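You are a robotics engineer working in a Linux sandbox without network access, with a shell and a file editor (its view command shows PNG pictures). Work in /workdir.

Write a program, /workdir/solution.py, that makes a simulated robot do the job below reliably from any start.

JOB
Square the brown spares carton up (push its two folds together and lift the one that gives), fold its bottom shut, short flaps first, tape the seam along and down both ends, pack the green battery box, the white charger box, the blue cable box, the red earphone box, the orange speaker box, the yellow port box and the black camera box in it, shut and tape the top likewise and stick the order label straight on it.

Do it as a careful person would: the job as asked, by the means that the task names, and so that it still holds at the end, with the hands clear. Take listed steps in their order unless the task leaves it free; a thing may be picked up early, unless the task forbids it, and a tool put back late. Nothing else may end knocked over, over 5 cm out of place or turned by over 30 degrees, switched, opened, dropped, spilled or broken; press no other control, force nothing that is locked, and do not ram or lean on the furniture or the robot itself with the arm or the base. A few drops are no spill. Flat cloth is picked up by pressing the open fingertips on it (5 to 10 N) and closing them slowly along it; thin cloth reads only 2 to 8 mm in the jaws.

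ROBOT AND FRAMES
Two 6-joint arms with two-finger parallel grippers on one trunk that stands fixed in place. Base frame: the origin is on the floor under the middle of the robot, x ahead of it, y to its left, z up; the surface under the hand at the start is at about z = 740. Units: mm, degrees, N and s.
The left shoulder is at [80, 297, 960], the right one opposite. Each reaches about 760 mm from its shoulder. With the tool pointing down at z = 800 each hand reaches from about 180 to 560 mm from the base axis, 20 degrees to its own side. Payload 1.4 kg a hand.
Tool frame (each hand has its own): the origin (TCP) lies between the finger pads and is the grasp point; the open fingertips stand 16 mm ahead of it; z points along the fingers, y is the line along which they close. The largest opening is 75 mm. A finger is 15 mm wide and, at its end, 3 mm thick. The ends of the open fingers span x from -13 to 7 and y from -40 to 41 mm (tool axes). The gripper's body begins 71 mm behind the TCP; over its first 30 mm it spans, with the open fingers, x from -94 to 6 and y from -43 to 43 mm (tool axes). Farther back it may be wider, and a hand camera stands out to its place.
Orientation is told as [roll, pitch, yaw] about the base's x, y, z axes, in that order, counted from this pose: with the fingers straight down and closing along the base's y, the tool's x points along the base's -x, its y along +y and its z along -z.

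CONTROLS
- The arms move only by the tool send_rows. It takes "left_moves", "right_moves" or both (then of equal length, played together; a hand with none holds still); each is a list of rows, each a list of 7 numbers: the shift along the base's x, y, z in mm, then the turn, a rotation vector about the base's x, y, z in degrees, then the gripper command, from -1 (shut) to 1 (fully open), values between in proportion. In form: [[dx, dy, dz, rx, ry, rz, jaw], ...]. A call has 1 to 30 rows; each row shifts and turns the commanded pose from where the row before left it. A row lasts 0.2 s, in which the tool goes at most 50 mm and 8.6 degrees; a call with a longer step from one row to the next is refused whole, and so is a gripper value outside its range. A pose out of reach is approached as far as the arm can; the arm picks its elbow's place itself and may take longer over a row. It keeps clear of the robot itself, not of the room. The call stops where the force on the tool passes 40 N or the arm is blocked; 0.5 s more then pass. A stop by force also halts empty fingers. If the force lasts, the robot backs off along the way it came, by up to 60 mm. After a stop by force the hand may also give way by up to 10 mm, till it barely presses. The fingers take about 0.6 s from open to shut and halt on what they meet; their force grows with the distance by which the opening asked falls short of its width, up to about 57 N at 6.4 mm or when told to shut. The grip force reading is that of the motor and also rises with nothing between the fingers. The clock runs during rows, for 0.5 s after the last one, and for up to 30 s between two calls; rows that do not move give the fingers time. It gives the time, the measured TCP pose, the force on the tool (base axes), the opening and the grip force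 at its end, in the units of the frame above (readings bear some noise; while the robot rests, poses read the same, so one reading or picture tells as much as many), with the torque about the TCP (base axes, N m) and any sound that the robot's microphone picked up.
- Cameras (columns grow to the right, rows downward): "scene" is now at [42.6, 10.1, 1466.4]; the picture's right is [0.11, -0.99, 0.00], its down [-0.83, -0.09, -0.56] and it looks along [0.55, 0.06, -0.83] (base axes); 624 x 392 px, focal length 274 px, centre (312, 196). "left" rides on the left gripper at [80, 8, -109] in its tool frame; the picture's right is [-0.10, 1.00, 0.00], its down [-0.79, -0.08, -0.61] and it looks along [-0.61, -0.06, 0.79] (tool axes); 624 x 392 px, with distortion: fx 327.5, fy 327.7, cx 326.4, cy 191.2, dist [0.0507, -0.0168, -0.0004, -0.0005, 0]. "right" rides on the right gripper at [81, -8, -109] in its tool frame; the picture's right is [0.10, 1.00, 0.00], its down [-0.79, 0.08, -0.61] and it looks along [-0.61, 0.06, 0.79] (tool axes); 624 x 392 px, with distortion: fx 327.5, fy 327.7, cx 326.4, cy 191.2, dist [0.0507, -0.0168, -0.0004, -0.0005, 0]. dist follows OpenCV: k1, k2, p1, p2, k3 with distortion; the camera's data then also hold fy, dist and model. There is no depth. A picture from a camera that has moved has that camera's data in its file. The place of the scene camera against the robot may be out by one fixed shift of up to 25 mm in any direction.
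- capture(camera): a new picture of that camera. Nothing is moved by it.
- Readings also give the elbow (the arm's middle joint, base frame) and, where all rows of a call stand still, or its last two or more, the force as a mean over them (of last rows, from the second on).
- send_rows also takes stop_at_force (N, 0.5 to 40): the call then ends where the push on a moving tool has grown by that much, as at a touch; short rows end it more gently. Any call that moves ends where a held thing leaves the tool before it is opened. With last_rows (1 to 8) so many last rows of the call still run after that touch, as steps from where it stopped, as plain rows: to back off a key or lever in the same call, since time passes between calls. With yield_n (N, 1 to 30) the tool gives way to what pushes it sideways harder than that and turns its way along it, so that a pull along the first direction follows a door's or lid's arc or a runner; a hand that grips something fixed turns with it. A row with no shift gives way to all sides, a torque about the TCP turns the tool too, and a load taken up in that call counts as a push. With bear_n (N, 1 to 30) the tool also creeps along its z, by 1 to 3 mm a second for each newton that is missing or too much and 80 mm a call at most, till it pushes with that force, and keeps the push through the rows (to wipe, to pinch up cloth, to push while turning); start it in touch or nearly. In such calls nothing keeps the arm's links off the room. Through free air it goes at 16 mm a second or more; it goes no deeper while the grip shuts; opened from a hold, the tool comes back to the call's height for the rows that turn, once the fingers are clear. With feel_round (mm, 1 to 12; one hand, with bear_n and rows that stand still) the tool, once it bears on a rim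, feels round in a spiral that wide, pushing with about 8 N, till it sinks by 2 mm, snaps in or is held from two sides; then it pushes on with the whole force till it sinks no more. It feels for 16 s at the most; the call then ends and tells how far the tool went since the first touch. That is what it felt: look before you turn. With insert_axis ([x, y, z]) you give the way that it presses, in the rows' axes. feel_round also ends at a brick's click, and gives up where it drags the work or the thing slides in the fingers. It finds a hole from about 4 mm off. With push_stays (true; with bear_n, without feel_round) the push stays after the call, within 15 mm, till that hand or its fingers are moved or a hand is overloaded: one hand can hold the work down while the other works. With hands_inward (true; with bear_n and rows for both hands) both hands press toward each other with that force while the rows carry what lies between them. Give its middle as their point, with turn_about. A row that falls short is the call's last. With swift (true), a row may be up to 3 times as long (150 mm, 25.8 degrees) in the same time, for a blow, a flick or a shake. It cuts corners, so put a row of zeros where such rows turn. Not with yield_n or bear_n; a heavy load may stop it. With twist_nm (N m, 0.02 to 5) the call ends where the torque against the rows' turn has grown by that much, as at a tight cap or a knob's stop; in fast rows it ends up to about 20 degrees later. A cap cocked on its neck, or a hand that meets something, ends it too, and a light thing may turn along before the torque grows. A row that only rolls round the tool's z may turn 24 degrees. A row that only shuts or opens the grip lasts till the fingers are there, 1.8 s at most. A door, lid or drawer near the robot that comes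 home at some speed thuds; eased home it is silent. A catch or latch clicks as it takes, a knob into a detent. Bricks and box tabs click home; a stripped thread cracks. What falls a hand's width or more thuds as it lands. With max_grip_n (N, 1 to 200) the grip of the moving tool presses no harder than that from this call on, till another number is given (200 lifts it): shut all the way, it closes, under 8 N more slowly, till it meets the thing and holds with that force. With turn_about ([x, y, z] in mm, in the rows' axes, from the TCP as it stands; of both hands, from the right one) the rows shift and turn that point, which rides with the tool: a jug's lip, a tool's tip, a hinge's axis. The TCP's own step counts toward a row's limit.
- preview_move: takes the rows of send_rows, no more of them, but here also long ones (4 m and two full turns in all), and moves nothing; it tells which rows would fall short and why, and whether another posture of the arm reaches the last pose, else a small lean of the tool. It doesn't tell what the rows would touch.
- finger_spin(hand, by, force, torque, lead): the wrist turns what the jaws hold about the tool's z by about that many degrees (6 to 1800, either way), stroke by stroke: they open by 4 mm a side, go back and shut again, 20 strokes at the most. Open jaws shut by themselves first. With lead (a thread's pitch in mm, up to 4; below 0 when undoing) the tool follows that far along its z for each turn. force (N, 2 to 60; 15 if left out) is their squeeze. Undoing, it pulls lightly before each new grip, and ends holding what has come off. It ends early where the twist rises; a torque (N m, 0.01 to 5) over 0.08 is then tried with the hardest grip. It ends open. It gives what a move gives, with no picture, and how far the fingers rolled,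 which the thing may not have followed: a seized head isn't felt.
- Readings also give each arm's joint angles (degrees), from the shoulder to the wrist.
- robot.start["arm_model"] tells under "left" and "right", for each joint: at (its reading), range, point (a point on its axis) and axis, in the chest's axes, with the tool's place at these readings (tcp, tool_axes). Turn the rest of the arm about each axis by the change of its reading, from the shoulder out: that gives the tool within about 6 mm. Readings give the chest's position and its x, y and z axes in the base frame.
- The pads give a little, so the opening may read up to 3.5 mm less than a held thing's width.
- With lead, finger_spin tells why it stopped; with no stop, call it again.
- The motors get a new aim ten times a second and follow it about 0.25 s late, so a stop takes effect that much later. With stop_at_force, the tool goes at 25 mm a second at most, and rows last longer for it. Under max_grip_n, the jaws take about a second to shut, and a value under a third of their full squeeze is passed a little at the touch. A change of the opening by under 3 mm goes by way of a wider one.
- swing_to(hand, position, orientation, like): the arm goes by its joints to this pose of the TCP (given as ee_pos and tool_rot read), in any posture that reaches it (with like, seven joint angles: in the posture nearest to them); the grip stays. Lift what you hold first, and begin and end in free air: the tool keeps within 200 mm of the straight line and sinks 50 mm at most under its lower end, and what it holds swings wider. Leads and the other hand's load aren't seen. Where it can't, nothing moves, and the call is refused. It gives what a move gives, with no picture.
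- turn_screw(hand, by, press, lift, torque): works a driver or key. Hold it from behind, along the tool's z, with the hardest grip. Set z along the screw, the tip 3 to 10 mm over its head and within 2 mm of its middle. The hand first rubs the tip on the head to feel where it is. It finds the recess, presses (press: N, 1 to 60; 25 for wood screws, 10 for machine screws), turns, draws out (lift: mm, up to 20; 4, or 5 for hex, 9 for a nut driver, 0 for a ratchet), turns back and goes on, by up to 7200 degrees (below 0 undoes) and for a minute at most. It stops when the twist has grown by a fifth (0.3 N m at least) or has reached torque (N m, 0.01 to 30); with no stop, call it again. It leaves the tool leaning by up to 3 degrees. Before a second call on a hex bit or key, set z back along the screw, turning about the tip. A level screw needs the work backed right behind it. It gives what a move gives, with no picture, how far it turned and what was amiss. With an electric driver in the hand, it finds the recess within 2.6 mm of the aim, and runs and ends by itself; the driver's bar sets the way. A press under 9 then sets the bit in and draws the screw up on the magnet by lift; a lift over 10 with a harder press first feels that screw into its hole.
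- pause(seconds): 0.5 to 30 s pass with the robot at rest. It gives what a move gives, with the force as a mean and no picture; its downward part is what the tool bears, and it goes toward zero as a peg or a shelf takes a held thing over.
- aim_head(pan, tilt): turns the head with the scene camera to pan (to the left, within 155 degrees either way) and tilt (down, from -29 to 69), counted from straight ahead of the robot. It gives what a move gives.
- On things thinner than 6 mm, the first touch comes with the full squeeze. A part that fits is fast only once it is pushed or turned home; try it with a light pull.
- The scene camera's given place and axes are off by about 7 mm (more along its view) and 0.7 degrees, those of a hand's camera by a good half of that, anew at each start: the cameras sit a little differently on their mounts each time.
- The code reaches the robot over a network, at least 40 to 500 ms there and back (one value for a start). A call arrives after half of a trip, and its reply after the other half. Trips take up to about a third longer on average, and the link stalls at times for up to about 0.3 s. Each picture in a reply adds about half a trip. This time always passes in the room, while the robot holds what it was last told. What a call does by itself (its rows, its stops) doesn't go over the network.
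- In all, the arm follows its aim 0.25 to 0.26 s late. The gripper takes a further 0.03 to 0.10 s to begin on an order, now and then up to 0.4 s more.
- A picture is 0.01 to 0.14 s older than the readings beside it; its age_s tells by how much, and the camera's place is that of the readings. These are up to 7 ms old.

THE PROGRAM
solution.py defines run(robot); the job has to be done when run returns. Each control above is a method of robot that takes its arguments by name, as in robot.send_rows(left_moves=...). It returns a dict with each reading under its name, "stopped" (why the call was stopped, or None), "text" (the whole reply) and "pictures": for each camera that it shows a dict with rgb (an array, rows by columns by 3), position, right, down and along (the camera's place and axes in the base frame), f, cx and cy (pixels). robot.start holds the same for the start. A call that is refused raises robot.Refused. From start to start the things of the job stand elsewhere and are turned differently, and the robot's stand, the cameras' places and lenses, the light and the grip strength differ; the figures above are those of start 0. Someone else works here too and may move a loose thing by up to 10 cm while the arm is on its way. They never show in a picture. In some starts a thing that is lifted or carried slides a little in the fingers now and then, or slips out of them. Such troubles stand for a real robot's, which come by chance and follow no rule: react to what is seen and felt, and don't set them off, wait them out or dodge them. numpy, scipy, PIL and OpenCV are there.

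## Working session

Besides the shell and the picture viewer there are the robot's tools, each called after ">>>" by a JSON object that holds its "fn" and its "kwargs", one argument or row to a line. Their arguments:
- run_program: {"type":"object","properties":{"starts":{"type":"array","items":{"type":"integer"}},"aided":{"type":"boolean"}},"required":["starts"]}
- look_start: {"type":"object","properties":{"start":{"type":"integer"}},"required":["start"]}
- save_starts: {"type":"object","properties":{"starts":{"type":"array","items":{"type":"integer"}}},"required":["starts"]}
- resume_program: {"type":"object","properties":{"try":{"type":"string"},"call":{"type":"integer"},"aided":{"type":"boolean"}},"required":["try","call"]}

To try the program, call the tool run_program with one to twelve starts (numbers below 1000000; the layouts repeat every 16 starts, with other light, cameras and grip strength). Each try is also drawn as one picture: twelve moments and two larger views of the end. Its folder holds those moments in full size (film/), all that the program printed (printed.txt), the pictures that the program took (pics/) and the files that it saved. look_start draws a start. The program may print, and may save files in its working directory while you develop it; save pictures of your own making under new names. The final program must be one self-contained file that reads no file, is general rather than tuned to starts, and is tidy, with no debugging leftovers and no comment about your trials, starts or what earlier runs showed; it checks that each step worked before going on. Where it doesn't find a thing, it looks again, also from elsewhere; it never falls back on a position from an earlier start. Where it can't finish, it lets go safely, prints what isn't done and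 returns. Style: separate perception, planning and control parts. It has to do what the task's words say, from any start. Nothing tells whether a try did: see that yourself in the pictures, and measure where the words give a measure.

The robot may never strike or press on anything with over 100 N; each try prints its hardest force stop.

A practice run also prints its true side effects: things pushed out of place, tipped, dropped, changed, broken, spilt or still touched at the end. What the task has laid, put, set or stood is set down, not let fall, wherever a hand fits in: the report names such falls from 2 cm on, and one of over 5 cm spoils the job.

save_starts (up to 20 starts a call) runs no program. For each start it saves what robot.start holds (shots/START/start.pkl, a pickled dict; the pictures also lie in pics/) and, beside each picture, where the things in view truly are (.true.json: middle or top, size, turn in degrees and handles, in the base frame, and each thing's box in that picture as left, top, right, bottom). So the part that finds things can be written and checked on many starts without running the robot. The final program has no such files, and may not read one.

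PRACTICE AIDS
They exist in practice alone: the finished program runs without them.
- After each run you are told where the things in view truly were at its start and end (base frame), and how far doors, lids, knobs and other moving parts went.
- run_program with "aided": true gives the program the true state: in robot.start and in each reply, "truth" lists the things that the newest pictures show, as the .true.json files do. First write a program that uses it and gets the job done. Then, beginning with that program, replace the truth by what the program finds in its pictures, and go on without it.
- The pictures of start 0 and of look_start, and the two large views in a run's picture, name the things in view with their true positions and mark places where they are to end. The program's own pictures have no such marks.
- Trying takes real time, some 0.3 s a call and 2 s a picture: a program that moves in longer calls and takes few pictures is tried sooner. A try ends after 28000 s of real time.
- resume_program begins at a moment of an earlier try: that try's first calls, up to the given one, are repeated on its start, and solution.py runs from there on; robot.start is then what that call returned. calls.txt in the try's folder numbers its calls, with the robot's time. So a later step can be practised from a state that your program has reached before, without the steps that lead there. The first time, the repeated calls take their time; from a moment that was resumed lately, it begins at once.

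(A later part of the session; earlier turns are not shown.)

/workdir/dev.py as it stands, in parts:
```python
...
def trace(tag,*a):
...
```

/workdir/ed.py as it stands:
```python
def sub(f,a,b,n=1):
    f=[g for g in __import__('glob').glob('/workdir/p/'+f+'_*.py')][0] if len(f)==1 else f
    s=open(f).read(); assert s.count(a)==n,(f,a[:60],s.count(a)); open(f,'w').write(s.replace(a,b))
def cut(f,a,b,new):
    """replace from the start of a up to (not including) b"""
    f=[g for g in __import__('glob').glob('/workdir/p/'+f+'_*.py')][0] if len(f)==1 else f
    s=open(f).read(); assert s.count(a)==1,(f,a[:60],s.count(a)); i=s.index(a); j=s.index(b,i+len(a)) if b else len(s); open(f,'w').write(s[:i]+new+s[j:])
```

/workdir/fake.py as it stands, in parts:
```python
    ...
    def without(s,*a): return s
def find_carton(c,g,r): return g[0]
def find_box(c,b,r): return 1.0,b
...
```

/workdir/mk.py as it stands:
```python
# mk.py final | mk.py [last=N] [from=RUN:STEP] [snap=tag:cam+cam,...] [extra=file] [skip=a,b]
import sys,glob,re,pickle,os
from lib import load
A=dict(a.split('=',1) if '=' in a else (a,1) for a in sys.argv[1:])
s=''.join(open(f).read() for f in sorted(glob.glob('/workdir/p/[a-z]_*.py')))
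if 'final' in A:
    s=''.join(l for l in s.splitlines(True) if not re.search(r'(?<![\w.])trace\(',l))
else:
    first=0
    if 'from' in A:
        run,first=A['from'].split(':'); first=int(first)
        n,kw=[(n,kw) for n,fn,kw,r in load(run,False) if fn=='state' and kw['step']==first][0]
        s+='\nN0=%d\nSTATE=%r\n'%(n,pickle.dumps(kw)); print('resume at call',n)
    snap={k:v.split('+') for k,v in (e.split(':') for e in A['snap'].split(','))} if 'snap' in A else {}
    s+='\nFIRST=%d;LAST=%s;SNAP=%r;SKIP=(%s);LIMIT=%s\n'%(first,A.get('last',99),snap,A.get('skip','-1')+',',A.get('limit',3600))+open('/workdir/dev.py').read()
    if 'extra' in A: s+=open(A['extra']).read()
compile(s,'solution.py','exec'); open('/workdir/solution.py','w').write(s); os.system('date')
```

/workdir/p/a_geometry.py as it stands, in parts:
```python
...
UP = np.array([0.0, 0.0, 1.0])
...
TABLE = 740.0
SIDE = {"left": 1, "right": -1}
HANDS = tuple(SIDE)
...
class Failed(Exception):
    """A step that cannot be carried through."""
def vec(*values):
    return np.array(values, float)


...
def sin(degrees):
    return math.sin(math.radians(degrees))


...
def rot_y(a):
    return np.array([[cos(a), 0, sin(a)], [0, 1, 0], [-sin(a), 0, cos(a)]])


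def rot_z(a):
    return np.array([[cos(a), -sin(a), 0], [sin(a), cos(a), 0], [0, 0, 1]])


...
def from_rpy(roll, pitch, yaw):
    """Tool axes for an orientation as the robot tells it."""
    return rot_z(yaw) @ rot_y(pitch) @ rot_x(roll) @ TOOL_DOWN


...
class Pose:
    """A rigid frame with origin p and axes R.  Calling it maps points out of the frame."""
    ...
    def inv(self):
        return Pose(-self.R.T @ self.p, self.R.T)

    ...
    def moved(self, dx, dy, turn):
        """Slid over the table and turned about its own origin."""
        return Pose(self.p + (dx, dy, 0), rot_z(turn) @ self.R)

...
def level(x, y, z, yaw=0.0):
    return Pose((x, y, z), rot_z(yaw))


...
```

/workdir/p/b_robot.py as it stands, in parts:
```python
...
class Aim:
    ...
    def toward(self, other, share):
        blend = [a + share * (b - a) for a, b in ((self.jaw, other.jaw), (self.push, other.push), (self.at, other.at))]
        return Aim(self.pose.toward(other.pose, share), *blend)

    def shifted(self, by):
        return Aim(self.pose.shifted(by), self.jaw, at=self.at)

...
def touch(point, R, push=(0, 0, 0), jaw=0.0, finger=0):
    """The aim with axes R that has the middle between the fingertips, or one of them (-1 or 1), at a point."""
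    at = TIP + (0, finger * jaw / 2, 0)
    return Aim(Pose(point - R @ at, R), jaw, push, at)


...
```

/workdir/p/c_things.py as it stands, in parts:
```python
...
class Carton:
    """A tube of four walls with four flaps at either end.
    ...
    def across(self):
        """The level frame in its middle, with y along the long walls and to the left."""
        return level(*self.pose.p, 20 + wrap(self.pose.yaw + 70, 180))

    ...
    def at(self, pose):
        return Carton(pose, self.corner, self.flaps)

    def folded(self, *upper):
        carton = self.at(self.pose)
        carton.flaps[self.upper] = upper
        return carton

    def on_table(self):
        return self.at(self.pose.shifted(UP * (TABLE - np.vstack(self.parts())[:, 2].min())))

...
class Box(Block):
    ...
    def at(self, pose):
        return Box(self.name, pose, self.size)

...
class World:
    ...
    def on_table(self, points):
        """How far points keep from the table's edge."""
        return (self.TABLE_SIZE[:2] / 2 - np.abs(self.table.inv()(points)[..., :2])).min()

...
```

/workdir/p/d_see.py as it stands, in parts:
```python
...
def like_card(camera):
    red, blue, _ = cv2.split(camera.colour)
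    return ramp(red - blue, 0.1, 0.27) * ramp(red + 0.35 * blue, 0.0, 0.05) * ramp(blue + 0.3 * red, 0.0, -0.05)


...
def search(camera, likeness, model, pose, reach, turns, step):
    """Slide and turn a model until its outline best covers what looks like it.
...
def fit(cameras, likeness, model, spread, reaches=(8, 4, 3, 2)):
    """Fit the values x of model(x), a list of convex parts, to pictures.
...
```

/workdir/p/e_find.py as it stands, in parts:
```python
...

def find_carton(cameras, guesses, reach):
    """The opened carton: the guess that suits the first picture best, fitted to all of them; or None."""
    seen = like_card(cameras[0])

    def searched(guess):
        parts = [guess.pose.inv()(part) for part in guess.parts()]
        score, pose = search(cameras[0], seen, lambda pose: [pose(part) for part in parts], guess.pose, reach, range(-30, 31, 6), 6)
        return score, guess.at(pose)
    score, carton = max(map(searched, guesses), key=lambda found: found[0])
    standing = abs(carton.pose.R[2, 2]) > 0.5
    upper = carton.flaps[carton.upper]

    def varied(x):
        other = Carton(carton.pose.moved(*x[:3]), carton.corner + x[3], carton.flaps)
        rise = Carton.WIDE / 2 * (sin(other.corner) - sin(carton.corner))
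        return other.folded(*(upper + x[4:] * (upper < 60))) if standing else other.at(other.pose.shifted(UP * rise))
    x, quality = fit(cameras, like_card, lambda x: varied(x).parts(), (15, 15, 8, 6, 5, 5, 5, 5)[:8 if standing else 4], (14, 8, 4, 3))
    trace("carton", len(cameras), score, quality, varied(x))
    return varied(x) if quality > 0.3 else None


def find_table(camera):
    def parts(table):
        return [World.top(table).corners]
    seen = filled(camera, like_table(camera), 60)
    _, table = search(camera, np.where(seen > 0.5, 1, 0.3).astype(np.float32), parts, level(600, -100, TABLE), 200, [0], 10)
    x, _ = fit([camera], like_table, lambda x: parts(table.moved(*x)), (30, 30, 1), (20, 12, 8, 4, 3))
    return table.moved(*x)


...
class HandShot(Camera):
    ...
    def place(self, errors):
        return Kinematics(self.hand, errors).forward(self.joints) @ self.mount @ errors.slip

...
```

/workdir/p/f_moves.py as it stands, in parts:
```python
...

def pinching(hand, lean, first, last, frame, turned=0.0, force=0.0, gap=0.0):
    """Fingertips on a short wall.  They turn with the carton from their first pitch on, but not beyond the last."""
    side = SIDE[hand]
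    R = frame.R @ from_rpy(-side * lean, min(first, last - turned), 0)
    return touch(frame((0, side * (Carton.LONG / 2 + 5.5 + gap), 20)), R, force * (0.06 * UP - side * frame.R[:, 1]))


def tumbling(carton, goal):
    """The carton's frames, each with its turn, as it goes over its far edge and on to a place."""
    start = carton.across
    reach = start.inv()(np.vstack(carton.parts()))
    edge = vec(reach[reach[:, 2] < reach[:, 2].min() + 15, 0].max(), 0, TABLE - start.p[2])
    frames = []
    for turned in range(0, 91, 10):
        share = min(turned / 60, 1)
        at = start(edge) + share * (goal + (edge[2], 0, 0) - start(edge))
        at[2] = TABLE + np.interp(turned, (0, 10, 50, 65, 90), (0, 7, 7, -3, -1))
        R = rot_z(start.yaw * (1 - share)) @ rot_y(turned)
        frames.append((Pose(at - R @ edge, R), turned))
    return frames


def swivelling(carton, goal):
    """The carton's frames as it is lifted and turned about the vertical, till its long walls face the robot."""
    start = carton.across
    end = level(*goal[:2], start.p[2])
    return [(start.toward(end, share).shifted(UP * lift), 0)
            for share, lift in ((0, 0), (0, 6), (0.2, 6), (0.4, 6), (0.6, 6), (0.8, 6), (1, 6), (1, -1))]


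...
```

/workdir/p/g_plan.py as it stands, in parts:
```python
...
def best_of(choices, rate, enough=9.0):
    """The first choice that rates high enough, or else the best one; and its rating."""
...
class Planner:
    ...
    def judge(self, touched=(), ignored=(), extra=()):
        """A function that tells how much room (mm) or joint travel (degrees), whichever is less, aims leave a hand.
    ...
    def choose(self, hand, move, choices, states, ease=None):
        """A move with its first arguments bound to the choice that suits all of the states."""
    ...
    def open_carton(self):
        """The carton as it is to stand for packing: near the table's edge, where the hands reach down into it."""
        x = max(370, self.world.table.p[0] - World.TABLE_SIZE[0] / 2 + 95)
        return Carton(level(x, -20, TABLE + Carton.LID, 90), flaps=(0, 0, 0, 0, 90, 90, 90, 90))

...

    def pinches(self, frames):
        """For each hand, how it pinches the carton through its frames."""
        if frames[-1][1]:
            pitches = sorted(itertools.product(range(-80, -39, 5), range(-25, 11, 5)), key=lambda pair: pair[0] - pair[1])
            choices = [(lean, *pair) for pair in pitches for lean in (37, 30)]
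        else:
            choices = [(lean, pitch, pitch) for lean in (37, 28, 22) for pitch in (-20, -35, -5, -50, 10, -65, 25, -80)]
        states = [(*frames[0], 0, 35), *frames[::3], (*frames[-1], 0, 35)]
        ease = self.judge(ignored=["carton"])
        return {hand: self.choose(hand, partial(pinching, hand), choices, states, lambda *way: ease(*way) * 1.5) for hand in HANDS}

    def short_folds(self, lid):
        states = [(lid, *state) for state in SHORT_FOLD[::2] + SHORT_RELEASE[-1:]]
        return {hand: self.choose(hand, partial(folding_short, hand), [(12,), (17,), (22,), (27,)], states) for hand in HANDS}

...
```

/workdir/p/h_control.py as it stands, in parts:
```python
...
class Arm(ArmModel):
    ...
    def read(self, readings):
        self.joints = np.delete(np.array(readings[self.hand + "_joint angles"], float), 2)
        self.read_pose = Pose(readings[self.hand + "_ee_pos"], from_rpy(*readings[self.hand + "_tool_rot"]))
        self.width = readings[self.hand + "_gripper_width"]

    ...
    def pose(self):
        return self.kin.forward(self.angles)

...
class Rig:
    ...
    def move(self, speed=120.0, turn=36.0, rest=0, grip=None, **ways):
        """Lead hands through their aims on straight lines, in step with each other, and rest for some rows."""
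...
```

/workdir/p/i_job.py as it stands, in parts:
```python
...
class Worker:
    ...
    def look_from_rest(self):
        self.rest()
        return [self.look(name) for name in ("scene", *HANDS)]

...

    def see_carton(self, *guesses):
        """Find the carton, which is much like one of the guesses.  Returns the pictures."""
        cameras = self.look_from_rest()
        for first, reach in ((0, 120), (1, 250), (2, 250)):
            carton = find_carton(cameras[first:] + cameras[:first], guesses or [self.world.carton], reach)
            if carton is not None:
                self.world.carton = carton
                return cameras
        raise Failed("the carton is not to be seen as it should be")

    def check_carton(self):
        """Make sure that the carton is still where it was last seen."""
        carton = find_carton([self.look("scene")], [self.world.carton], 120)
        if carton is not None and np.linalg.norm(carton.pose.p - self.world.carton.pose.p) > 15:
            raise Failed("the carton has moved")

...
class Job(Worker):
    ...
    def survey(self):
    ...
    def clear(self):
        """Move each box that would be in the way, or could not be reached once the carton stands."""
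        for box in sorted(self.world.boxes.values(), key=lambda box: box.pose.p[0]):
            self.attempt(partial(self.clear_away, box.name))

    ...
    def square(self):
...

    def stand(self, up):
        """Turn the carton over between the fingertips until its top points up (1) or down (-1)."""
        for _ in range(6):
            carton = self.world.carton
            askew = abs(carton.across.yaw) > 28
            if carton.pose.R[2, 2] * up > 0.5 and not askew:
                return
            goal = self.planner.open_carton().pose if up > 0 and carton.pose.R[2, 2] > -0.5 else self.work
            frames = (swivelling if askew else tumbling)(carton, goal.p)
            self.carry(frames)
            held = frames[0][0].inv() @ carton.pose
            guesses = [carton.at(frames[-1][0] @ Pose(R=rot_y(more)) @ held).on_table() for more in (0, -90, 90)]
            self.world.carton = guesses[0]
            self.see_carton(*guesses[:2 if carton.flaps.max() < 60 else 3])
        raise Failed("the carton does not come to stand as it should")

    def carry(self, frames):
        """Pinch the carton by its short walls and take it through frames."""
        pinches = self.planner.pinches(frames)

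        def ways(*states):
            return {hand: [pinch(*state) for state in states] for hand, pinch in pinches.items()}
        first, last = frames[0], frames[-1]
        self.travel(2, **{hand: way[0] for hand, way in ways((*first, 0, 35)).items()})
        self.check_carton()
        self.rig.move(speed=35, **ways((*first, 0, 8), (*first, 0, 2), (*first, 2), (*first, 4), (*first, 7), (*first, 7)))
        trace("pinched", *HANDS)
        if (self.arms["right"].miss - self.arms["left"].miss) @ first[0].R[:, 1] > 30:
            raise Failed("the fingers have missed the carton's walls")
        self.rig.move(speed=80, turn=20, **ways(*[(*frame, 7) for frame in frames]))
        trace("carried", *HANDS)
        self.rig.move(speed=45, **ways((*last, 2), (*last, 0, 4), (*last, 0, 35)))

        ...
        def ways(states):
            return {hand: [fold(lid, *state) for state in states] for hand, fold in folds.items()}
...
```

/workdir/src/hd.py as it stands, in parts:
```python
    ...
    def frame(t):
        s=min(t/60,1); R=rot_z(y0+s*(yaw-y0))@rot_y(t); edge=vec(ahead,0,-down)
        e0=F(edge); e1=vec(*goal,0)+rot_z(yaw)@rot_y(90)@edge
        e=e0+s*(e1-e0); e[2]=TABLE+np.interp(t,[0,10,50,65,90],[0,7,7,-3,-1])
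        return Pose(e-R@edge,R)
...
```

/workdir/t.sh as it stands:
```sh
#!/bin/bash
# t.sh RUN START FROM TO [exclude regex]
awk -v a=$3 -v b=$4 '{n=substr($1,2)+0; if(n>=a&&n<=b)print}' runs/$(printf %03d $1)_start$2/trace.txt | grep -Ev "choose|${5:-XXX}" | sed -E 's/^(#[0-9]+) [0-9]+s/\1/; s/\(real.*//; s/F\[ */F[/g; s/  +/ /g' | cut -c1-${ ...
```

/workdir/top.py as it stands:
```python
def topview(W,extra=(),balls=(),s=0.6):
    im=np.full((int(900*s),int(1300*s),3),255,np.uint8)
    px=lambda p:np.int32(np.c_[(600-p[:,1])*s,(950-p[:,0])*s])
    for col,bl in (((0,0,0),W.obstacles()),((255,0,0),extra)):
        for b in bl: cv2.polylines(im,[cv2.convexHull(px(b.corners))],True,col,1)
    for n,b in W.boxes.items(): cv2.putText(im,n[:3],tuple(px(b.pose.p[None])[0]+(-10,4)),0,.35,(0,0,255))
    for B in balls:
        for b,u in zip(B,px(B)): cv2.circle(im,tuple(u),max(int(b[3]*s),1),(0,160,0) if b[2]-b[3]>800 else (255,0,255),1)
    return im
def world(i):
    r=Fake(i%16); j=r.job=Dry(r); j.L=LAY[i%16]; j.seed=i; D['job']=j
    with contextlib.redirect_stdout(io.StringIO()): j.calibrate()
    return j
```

```bash
cd /workdir; cat > /tmp/e.py <<'EOF'
from ed import *
cut('f','def pinching(','def tumbling','''def pinching(hand, jaw, lean, first, last, frame, turned=0.0, force=0.0, gap=0.0):
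    """Fingertips on a short wall.  They turn with the carton from their first pitch on, but not beyond the last.

    Open jaws lie side by side on the wall, which keeps the carton square.
    """
    side = SIDE[hand]
    R = frame.R @ from_rpy(-side * lean, min(first, last - turned), 0) @ rot_z(side * 90 if jaw else 0)
    point = (0, Carton.LONG / 2 + 8 + gap, 22) if jaw else (-15, Carton.LONG / 2 + 5.5 + gap, 15)
    return touch(frame(point * vec(1, side, 1)), R, force * (0.06 * UP - side * frame.R[:, 1]), jaw)


''')
EOF
PYTHONPATH=. python3 /tmp/e.py; cat > c6.py <<'EOF'
__name__='x'; exec(open('fake.py').read()); exec(open('top.py').read())
for i in range(16):
    j=world(i); P=j.planner; W=j.world
    with contextlib.redirect_stdout(io.StringIO()): j.survey(); j.clear(); j.square()
    c=W.carton; s='%2d'%i
    for k,goal in enumerate((j.work.p,j.work.p,P.open_carton().pose.p)):
        if k: W.gun=j.gun_parking
        fr=tumbling(c,goal); e=P.judge(ignored=['carton']); st=[(*fr[0],0,35),*fr[::3],(*fr[-1],0,35)]
        for jaw,leans in ((70,(55,62,70)),(0,(37,30,24)))[k==2:1+(k>0)]:
            for h in HANDS:
                ch=[(jaw,l,f,f+sp) for l in leans for f in range(-85,-29,5) for sp in ((90,) if jaw else (80,))]
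                b,r=best_of(ch,lambda b:e(h,[pinching(h,*b,*t) for t in st]),99); s+=' (%d %d):%3d'%(b[1],b[2],r)
            s+=' |'
        s+='|'; c=c.at(fr[-1][0]@fr[0][0].inv()@c.pose).on_table()
        if k==0: c=c.folded(90,90,90,90)
    print(s)
EOF
OMP_NUM_THREADS=1 timeout 300 python3 c6.py
```

```text
 0 (62 -70): 10 (55 -70):  0 || (70 -70): 14 (55 -70):  8 | (37 -70): 16 (37 -70): 15 || (37 -60): 20 (37 -60): 18 ||
 1 (62 -65):  0 (55 -80): 10 || (70 -70): 14 (55 -70):  8 | (37 -70): 16 (37 -70): 15 || (37 -60): 20 (37 -60): 18 ||
 2 (55 -75):  7 (70 -60):-23 || (62 -75):  8 (55 -70): 14 | (37 -70): 15 (37 -70): 16 || (37 -60): 20 (37 -60): 18 ||
 3 (55 -60):-27 (55 -80):  4 || (55 -70): 13 (55 -70):  9 | (37 -70): 15 (37 -70): 14 || (37 -55): 20 (37 -60): 19 ||
 4 (55 -80): 10 (55 -60):-38 || (70 -70): 14 (55 -70):  9 | (37 -70): 15 (37 -70): 14 || (37 -55): 20 (30 -60): 17 ||
 5 (70 -65):  4 (70 -65):-28 || (70 -70): 14 (55 -70):  9 | (37 -70): 15 (37 -70): 14 || (37 -55): 20 (37 -60): 19 ||
 6 (70 -70):-22 (70 -60):-22 || (55 -70):  9 (55 -70): 13 | (37 -70): 14 (37 -70): 15 || (37 -55): 20 (24 -60): 16 ||
 7 (62 -80): 14 (70 -80):-21 || (70 -75): 13 (55 -80):  4 | (37 -75): 16 (37 -80): 12 || (24 -70): 21 (30 -70): 20 ||
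 8 (70 -70):-22 (70 -65):-20 || (55 -70):  9 (55 -70): 13 | (37 -70): 14 (37 -70): 15 || (37 -55): 20 (24 -65): 14 ||
 9 (70 -70): 10 (55 -75):  7 || (55 -70): 14 (55 -70):  8 | (37 -70): 16 (37 -70): 15 || (37 -60): 20 (37 -60): 18 ||
10 (55 -70):  0 (70 -65):  4 || (55 -70):  9 (55 -70): 13 | (37 -70): 14 (37 -70): 15 || (37 -55): 20 (24 -60): 18 ||
11 (62 -75):  4 (70 -65):  4 || (55 -70):  9 (55 -70): 13 | (37 -70): 14 (37 -70): 15 || (37 -55): 20 (24 -65): 14 ||
12 (55 -65):  0 (62 -70):  0 || (55 -70): 13 (55 -70):  9 | (37 -70): 15 (37 -70): 14 || (37 -55): 20 (37 -60): 18 ||
13 (62 -75): 13 (55 -70):  0 || (55 -70): 14 (55 -70):  8 | (37 -70): 16 (37 -70): 15 || (37 -60): 20 (37 -60): 18 ||
14 (70 -60):-22 (70 -70):-22 || (70 -70): 14 (55 -70):  9 | (37 -70): 15 (37 -70): 14 || (37 -55): 20 (37 -60): 19 ||
15 (70 -60):-25 (55 -75):  7 || (70 -70): 14 (55 -70):  8 | (37 -70): 16 (37 -70): 15 || (37 -60): 20 (37 -60): 18 ||
```

```bash
cd /workdir; cat > /tmp/e.py <<'EOF'
from ed import *
cut('f','def pinching(','def tumbling','''def pinching(hand, jaw, lean, first, last, frame, turned=0.0, force=0.0, gap=0.0):
    """Fingertips on a short wall.  They turn with the carton from their first pitch on, but not beyond the last.

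    To keep the carton from folding up again, shut jaws push a little toward its folds, and open ones lie side by side.
    """
    side = SIDE[hand]
    R = frame.R @ from_rpy(-side * lean, min(first, last - turned), 0) @ rot_z(side * 90 if jaw else 0)
    middle, outward = ((0, 0, 25), vec(0, side, 0)) if jaw else ((-15, 0, 15), vec(0, side, -0.11 * side))
    return touch(frame(middle + outward * (Carton.LONG / 2 + 6 + gap)), R, force * (0.06 * UP - frame.R @ outward), jaw)


''')
cut('g','    def pinches(self','    def short_folds','''    def pinches(self, frames, jaw):
        """For each hand, how it pinches the carton through its frames."""
        if frames[-1][1]:
            pitches = sorted(itertools.product(range(-80, -39, 5), range(-25, 31, 5)), key=lambda pair: abs(pair[1] - pair[0] - 80))
        else:
            pitches = [(pitch, pitch) for pitch in (-20, -35, -5, -50, 10, -65, 25, -80)]
        choices = [(jaw, lean, *pair) for pair in pitches for lean in ((55, 65) if jaw else (37, 30, 24))]
        states = [(*frames[0], 0, 35), *frames[::2], frames[-1], (*frames[-1], 0, 35)]
        return {hand: self.choose(hand, partial(pinching, hand), choices, states) for hand in HANDS}

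''')
cut('i','    def stand(self','        def ways(*states)','''    def stand(self, up):
        """Turn the carton over between the fingertips until its top points up (1) or down (-1)."""
        for _ in range(6):
            carton = self.world.carton
            standing, askew = carton.pose.R[2, 2] * up > 0.5, abs(carton.across.yaw) > 28
            sheared = standing and up < 0 and abs(carton.corner - 90) > 6
            if standing and not askew and not sheared:
                return
            goal = self.planner.open_carton().pose if up > 0 and carton.pose.R[2, 2] > -0.5 else self.work
            frames = (swivelling if standing or askew else tumbling)(carton, goal.p)
            self.carry(frames, *((70, 11) if sheared else (0, 7)))
            held = frames[0][0].inv() @ carton.pose
            guesses = [carton.at(frames[-1][0] @ Pose(R=rot_y(more)) @ held).on_table() for more in (0, -90, 90)]
            self.world.carton = guesses[0]
            self.see_carton(*guesses[:2 if carton.flaps.max() < 60 else 3])
        raise Failed("the carton does not come to stand as it should")

    def carry(self, frames, jaw, force):
        """Pinch the carton by its short walls and take it through frames."""
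        pinches = self.planner.pinches(frames, jaw)

''')
sub('i','(*first, 7), (*first, 7)','(*first, force), (*first, force)')
sub('i','(*frame, 7)','(*frame, force)')
cut('e','def find_carton(','def find_table','''def find_carton(cameras, guesses, reach):
    """The opened carton, which is looked for in the first picture and fitted to all of them; or None."""
    seen = like_card(cameras[0])

    def searched(guess):
        parts = [guess.pose.inv()(part) for part in guess.parts()]
        score, pose = search(cameras[0], seen, lambda pose: [pose(part) for part in parts], guess.pose, reach, range(-30, 31, 6), 6)
        return score, guess.at(pose)
    likely = sorted(map(searched, guesses), key=lambda found: -found[0])[:3]
    quality, carton = max((fit_carton(cameras, guess) for _, guess in likely), key=lambda found: found[0])
    trace("carton", len(cameras), likely[0][0], quality, carton)
    return carton if quality > 0.35 else None


def fit_carton(cameras, carton):
    """Refine the carton's place, its corner and the flaps that stand up.  Returns how well it fits, and the carton."""
    standing = abs(carton.pose.R[2, 2]) > 0.5
    upper = carton.flaps[carton.upper]

    def varied(x):
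        other = Carton(carton.pose.moved(*x[:3]), max(carton.corner + x[3], Carton.FLAT), carton.flaps)
        rise = Carton.WIDE / 2 * (sin(other.corner) - sin(carton.corner))
        return other.folded(*(upper + x[4:] * (upper < 60))) if standing else other.at(other.pose.shifted(UP * rise))
    x, quality = fit(cameras, like_card, lambda x: varied(x).parts(), (15, 15, 8, 10, 4, 4, 4, 4)[:8 if standing else 4], (14, 10, 7, 4, 3))
    return quality, varied(x)


''')
cut('i','    def see_carton(self','    def check_carton','''    def see_carton(self, *guesses):
        """Find the carton, which is much like one of the guesses.  Returns the pictures."""
        cameras, guesses = self.look_from_rest(), list(guesses or [self.world.carton])
        wider = guesses + [Carton(guess.pose.moved(0, 0, turn), corner, guess.flaps).on_table()
                           for guess in guesses for turn, corner in ((0, 70), (0, 50), (55, guess.corner), (-55, guess.corner))]
        for first, tried, reach in ((0, guesses, 120), (0, wider, 200), (1, wider, 200), (2, wider, 200)):
            carton = find_carton(cameras[first:] + cameras[:first], tried, reach)
            if carton is not None:
                self.world.carton = carton
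                return cameras
        raise Failed("the carton is not to be seen as it should be")

''')
EOF
PYTHONPATH=. python3 /tmp/e.py; export OMP_NUM_THREADS=1;  timeout 550 python3 fake.py 0:64 2>&1; python3 mk.py from=37_15:4 snap=stuck:scene,cut:scene,held:scene
```

```text
7(7) 21:Stopped, as the right hand has no room for its move. 
23(7) 21:Stopped, as the right hand has no room for its move. 
37(5) 9:Stopped, as the left hand has no room for its move. 
53(5) 1:Stopped, as there is no room to lay the gun ready. 
55(7) 14:Stopped, as the white box cannot be taken as it lies. 
62(14) 9:Stopped, as the left hand has no room for its move. 
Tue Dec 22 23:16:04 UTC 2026
resume at call 79
```

>>> {"fn": "resume_program", "kwargs": {
  "try": "037_start15",
  "call": 79,
  "aided": true
}}

```text
start 15: the program ran to its end; ended at 241 s after 29 calls; force stops 0; side effects: none; picture: runs/039_start15/film.png
truly, at the start (base frame, mm): brown spares carton middle [442.0, 14.0, 742.0], turned -76.0 degrees; green battery box middle [480.0, 229.0, 749.0], turned -152.0 degrees; brown spares carton inside top [398.0, 3.0, 828.0], turned -76.0 degrees; white charger box middle [363.0, 198.0, 757.0], turned -40.0 degrees; blue cable box middle [599.0, 231.0, 752.0], turned -86.0 degrees; red earphone box middle [333.0, 285.0, 754.0], turned -99.0 degrees; orange speaker box middle [536.0, 362.0, 753.0], turned -75.0 degrees; yellow port box middle [345.0, -327.0, 750.0], turned -100.0 degrees; black camera box middle [421.0, 325.0, 751.0], turned 45.0 degrees; order label middle [748.0, -350.0, 815.0], turned -127.0 degrees; brown spares carton front bottom flap middle [351.0, -9.0, 742.0], turned to 0.0 degrees (shut 90.0, open 0.0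); brown spares carton left bottom flap middle [346.0, 26.0, 749.0], turned to 0.0 degrees (shut 90.0, open 0.0); brown spares carton back bottom flap middle [393.0, -174.0, 752.0], turned to 0.0 degrees (shut 90.0, open 0.0); brown spares carton left wall middle [433.0, 48.0, 749.0], turned to 2.0 degrees (shut 90.0, open 0.0); brown spares carton back wall middle [484.0, -151.0, 752.0], turned to 178.0 degrees (shut 90.0, open 0.0); brown spares carton left top flap middle [520.0, 70.0, 749.0], turned to 0.0 degrees (shut 90.0, open 0.0)
truly, at the end (base frame, mm): brown spares carton middle [338.0, -10.0, 742.0], turned -92.0 degrees; green battery box middle [479.0, 248.0, 749.0], turned -162.0 degrees; white charger box middle [339.0, 393.0, 757.0], turned -72.0 degrees; blue cable box middle [599.0, 231.0, 752.0], turned -86.0 degrees; red earphone box middle [333.0, 285.0, 754.0], turned -99.0 degrees; orange speaker box middle [536.0, 362.0, 753.0], turned -75.0 degrees; yellow port box middle [345.0, -327.0, 750.0], turned -100.0 degrees; black camera box middle [421.0, 325.0, 751.0], turned 45.0 degrees; order label middle [748.0, -350.0, 815.0], turned -127.0 degrees; brown spares carton right wall middle [333.0, -130.0, 829.0], turned to 91.0 degrees (shut 90.0, open 0.0); brown spares carton right bottom flap middle [243.0, -126.0, 829.0], turned to 0.7 degrees (shut 90.0, open 0.0); brown spares carton left bottom flap middle [254.0, 116.0, 829.0], turned to 1.3 degrees (shut 90.0, open 0.0); brown spares carton left wall middle [344.0, 113.0, 829.0], turned to 91.0 degrees (shut 90.0, open 0.0); brown spares carton back wall middle [338.0, -7.0, 915.0], turned to 89.0 degrees (shut 90.0, open 0.0); brown spares carton back bottom flap middle [245.0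, -3.0, 915.0], turned to 0.4 degrees (shut 90.0, open 0.0); brown spares carton right top flap middle [423.0, -134.0, 829.0], turned to 0.3 degrees (shut 90.0, open 0.0)
truly, parts that move: brown spares carton front bottom flap turns from 90 (shut) to 0 (open) degrees: 0 at the start, 0 to 0.3 on the way, 0.3 at the end; brown spares carton left bottom flap turns from 90 (shut) to 0 (open) degrees: 0 at the start, 0 to 4.2 on the way, 1.3 at the end; brown spares carton back bottom flap turns from 90 (shut) to 0 (open) degrees: 0 at the start, 0 to 0.4 on the way, 0.4 at the end; brown spares carton left wall turns from 90 (shut) to 0 (open) degrees: 2 at the start, 2 to 111.3 on the way, 91 at the end; brown spares carton back wall turns from 90 (shut) to 0 (open) degrees: 178 at the start, 68.7 to 178 on the way, 89 at the end; brown spares carton left top flap turns from 90 (shut) to 0 (open) degrees: 0 at the start, 0 to 0.2 on the way, 0.2 at the end; brown spares carton right bottom flap turns from 90 (shut) to 0 (open) degrees: -0 at the start, -0 to 0.7 on the way, 0.7 at the end; brown spares carton right wall turns from 90 (shut) to 0 (open) degrees: 93.4 at the start, 91 to 111.3 on the way, 91 at the end
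#88 214s failed the right hand has no room for its move
#96 223s failed the right hand has no room for its move
#104 232s failed the right hand has no room for its move
Stopped, as the right hand has no room for its move. Not done: stand the carton bottom up; fold the short flaps of the bottom; turn the bottom's seam to the gun; lay the tape gun ready; shut and tape the bottom; stand the carton upright; pack the green box; pack the blue box; pack the yellow box; pack the red box; pack the white box; pack the black box; pack the orange box; fold the short flaps of the top; turn the top's seam to the gun; lay the tape gun ready; shut and tape the top; stick the label on; put the tape gun back.
#108 240s end real 34 cpu 1
```

```bash
cd /workdir; W=170 ./t.sh 39 15 0 999 'carton 1|long [2-8]' | head -90
```

```text
#79 == 4 stand the carton bottom up 
#82 pinched L(miss[2,-1,3] F[1.1 -6.6 1.4] w0.0) R(miss[-4,3,-3] F[-3.1 4.9 0.4] w0.0)
#83 carried L(miss[13,-8,16] F[-1.7 -7.5 -5. ] w0.0) R(miss[-22,17,37] F[1.6 7.5 -7.2] w0.0)
#88 carton 3 0.82 0.70 [332,-11,828] h-92 Z[1,0,0] a90 f[0,0,0,0] TRUE e[-2,0,0] r[0,0,0] a91 
#88 failed the right hand has no room for its move
#95 carton 3 0.90 0.70 [332,-10,828] h-92 Z[1,0,0] a90 f[0,0,0,0] TRUE e[-3,1,0] r[0,0,0] a91 
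#96 gun 1 0.82 0.93 [448,-353,769]/5(?)
#96 failed the right hand has no room for its move
#103 carton 3 0.89 0.78 [332,-12,828] h-92 Z[1,0,0] a91 f[0,0,0,0] TRUE e[-3,-1,0] r[0,0,0] a91 
#104 gun 1 0.82 0.92 [448,-353,769]/5(?)
#104 failed the right hand has no room for its move
#108 end real 34 cpu 1
```

```bash
cd /workdir; cat > /tmp/e.py <<'EOF'
from ed import *
sub('f','((-15, 0, 15), vec(0, side, -0.11 * side))','((-36, 0, 5), vec(0, side, -0.04 * side))')
sub('f','''    To keep the carton from folding up again, shut jaws push a little toward its folds, and open ones lie side by side.''',
'''    Shut jaws hold the carton behind its middle, so that its own weight turns it over.  Open ones lie side by
    side on the wall, which holds it level and square.''')
cut('f','def tumbling(','def swivelling','''def tumbling(carton, goal):
    """The carton's frames, each with its turn, as it goes over forward, just clear of the table, and on to a place."""
    start = carton.across
    corners = start.inv()(np.vstack(carton.parts()))
    frames = []
    for turned in range(0, 91, 10):
        frame = start.toward(level(*goal), min(turned / 80, 1)) @ Pose(R=rot_y(turned))
        lift = np.interp(turned, (0, 10, 60, 80, 90), (0, 7, 12, 7, -1))
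        frames.append((frame.shifted(UP * (TABLE + lift - frame(corners)[:, 2].min())), turned))
    return frames


''')
sub('i','''            frames = (swivelling if standing or askew else tumbling)(carton, goal.p)
            self.carry(frames, *((70, 11) if sheared else (0, 7)))''','''            move, jaw = (swivelling, 70) if standing or askew else (tumbling, 0)
            frames = move(carton, goal.p)
            self.carry(frames, jaw, 10 if sheared else 7)''')
EOF
PYTHONPATH=. python3 /tmp/e.py; export OMP_NUM_THREADS=1;  timeout 550 python3 fake.py 0:16 'pinching' 2>&1 | sed -E 's/choose //g; s/ pinching//g; s/left/L/g; s/right/R/g' | cut -c1-260
```

```text
0(0) 4:L (0 37 -70 10) 12 | 4:R (0 37 -70 5) 10 | 9:L (70 55 10 10) -6 | 9:Stopped, as the L hand has no room for its move. 
1(1) 4:L (0 24 -70 5) 9 | 4:R (0 37 -75 5) 13 | 9:L (70 55 10 10) -6 | 9:Stopped, as the L hand has no room for its move. 
2(2) 4:L (0 37 -70 5) 15 | 4:R (0 30 -60 5) 9 | 9:L (70 55 10 10) -6 | 9:Stopped, as the L hand has no room for its move. 
3(3) 4:L (0 24 -60 5) 11 | 4:R (0 37 -75 5) 14 | 9:L (70 55 -5 -5) -6 | 9:Stopped, as the L hand has no room for its move. 
4(4) 4:L (0 37 -75 5) 13 | 4:R (0 24 -60 5) 2 | 9:L (70 55 -5 -5) -6 | 9:Stopped, as the L hand has no room for its move. 
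5(5) 4:L (0 37 -55 10) 10 | 4:R (0 37 -45 5) 10 | 9:L (70 55 -5 -5) -6 | 9:Stopped, as the L hand has no room for its move. 
6(6) 4:L (0 37 -55 10) 9 | 4:R (0 37 -50 10) 10 | 9:L (70 55 -5 -5) -6 | 9:Stopped, as the L hand has no room for its move. 
7(7) 4:L (0 24 -65 -5) 10 | 4:R (0 37 -70 0) 9 | 9:L (70 55 -20 -20) 28 | 9:R (70 55 -20 -20) -111 | 9:Stopped, as the R hand has no room for its move. 
8(8) 4:L (0 37 -50 10) 9 | 4:R (0 37 -55 10) 9 | 9:L (70 55 -5 -5) -6 | 9:Stopped, as the L hand has no room for its move. 
9(9) 4:L (0 30 -70 5) 11 | 4:R (0 37 -75 5) 11 | 9:L (70 55 10 10) -6 | 9:Stopped, as the L hand has no room for its move. 
10(10) 4:L (0 37 -65 10) 9 | 4:R (0 37 -65 10) 11 | 9:L (70 55 -5 -5) -6 | 9:Stopped, as the L hand has no room for its move. 
11(11) 4:L (0 37 -65 10) 9 | 4:R (0 24 -70 5) 10 | 9:L (70 55 -5 -5) -6 | 9:Stopped, as the L hand has no room for its move. 
12(12) 4:L (0 37 -55 10) 10 | 4:R (0 37 -60 5) 11 | 9:L (70 55 -5 -5) -6 | 9:Stopped, as the L hand has no room for its move. 
13(13) 4:L (0 30 -70 5) 11 | 4:R (0 30 -70 5) 10 | 9:L (70 55 10 10) -6 | 9:Stopped, as the L hand has no room for its move. 
14(14) 4:L (0 37 -50 10) 9 | 4:R (0 37 -50 5) 12 | 9:L (70 55 -5 -5) -6 | 9:Stopped, as the L hand has no room for its move. 
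15(15) 4:L (0 24 -60 5) 10 | 4:R (0 37 -75 5) 13 | 9:L (70 55 10 10) -6 | 9:Stopped, as the L hand has no room for its move. 
```

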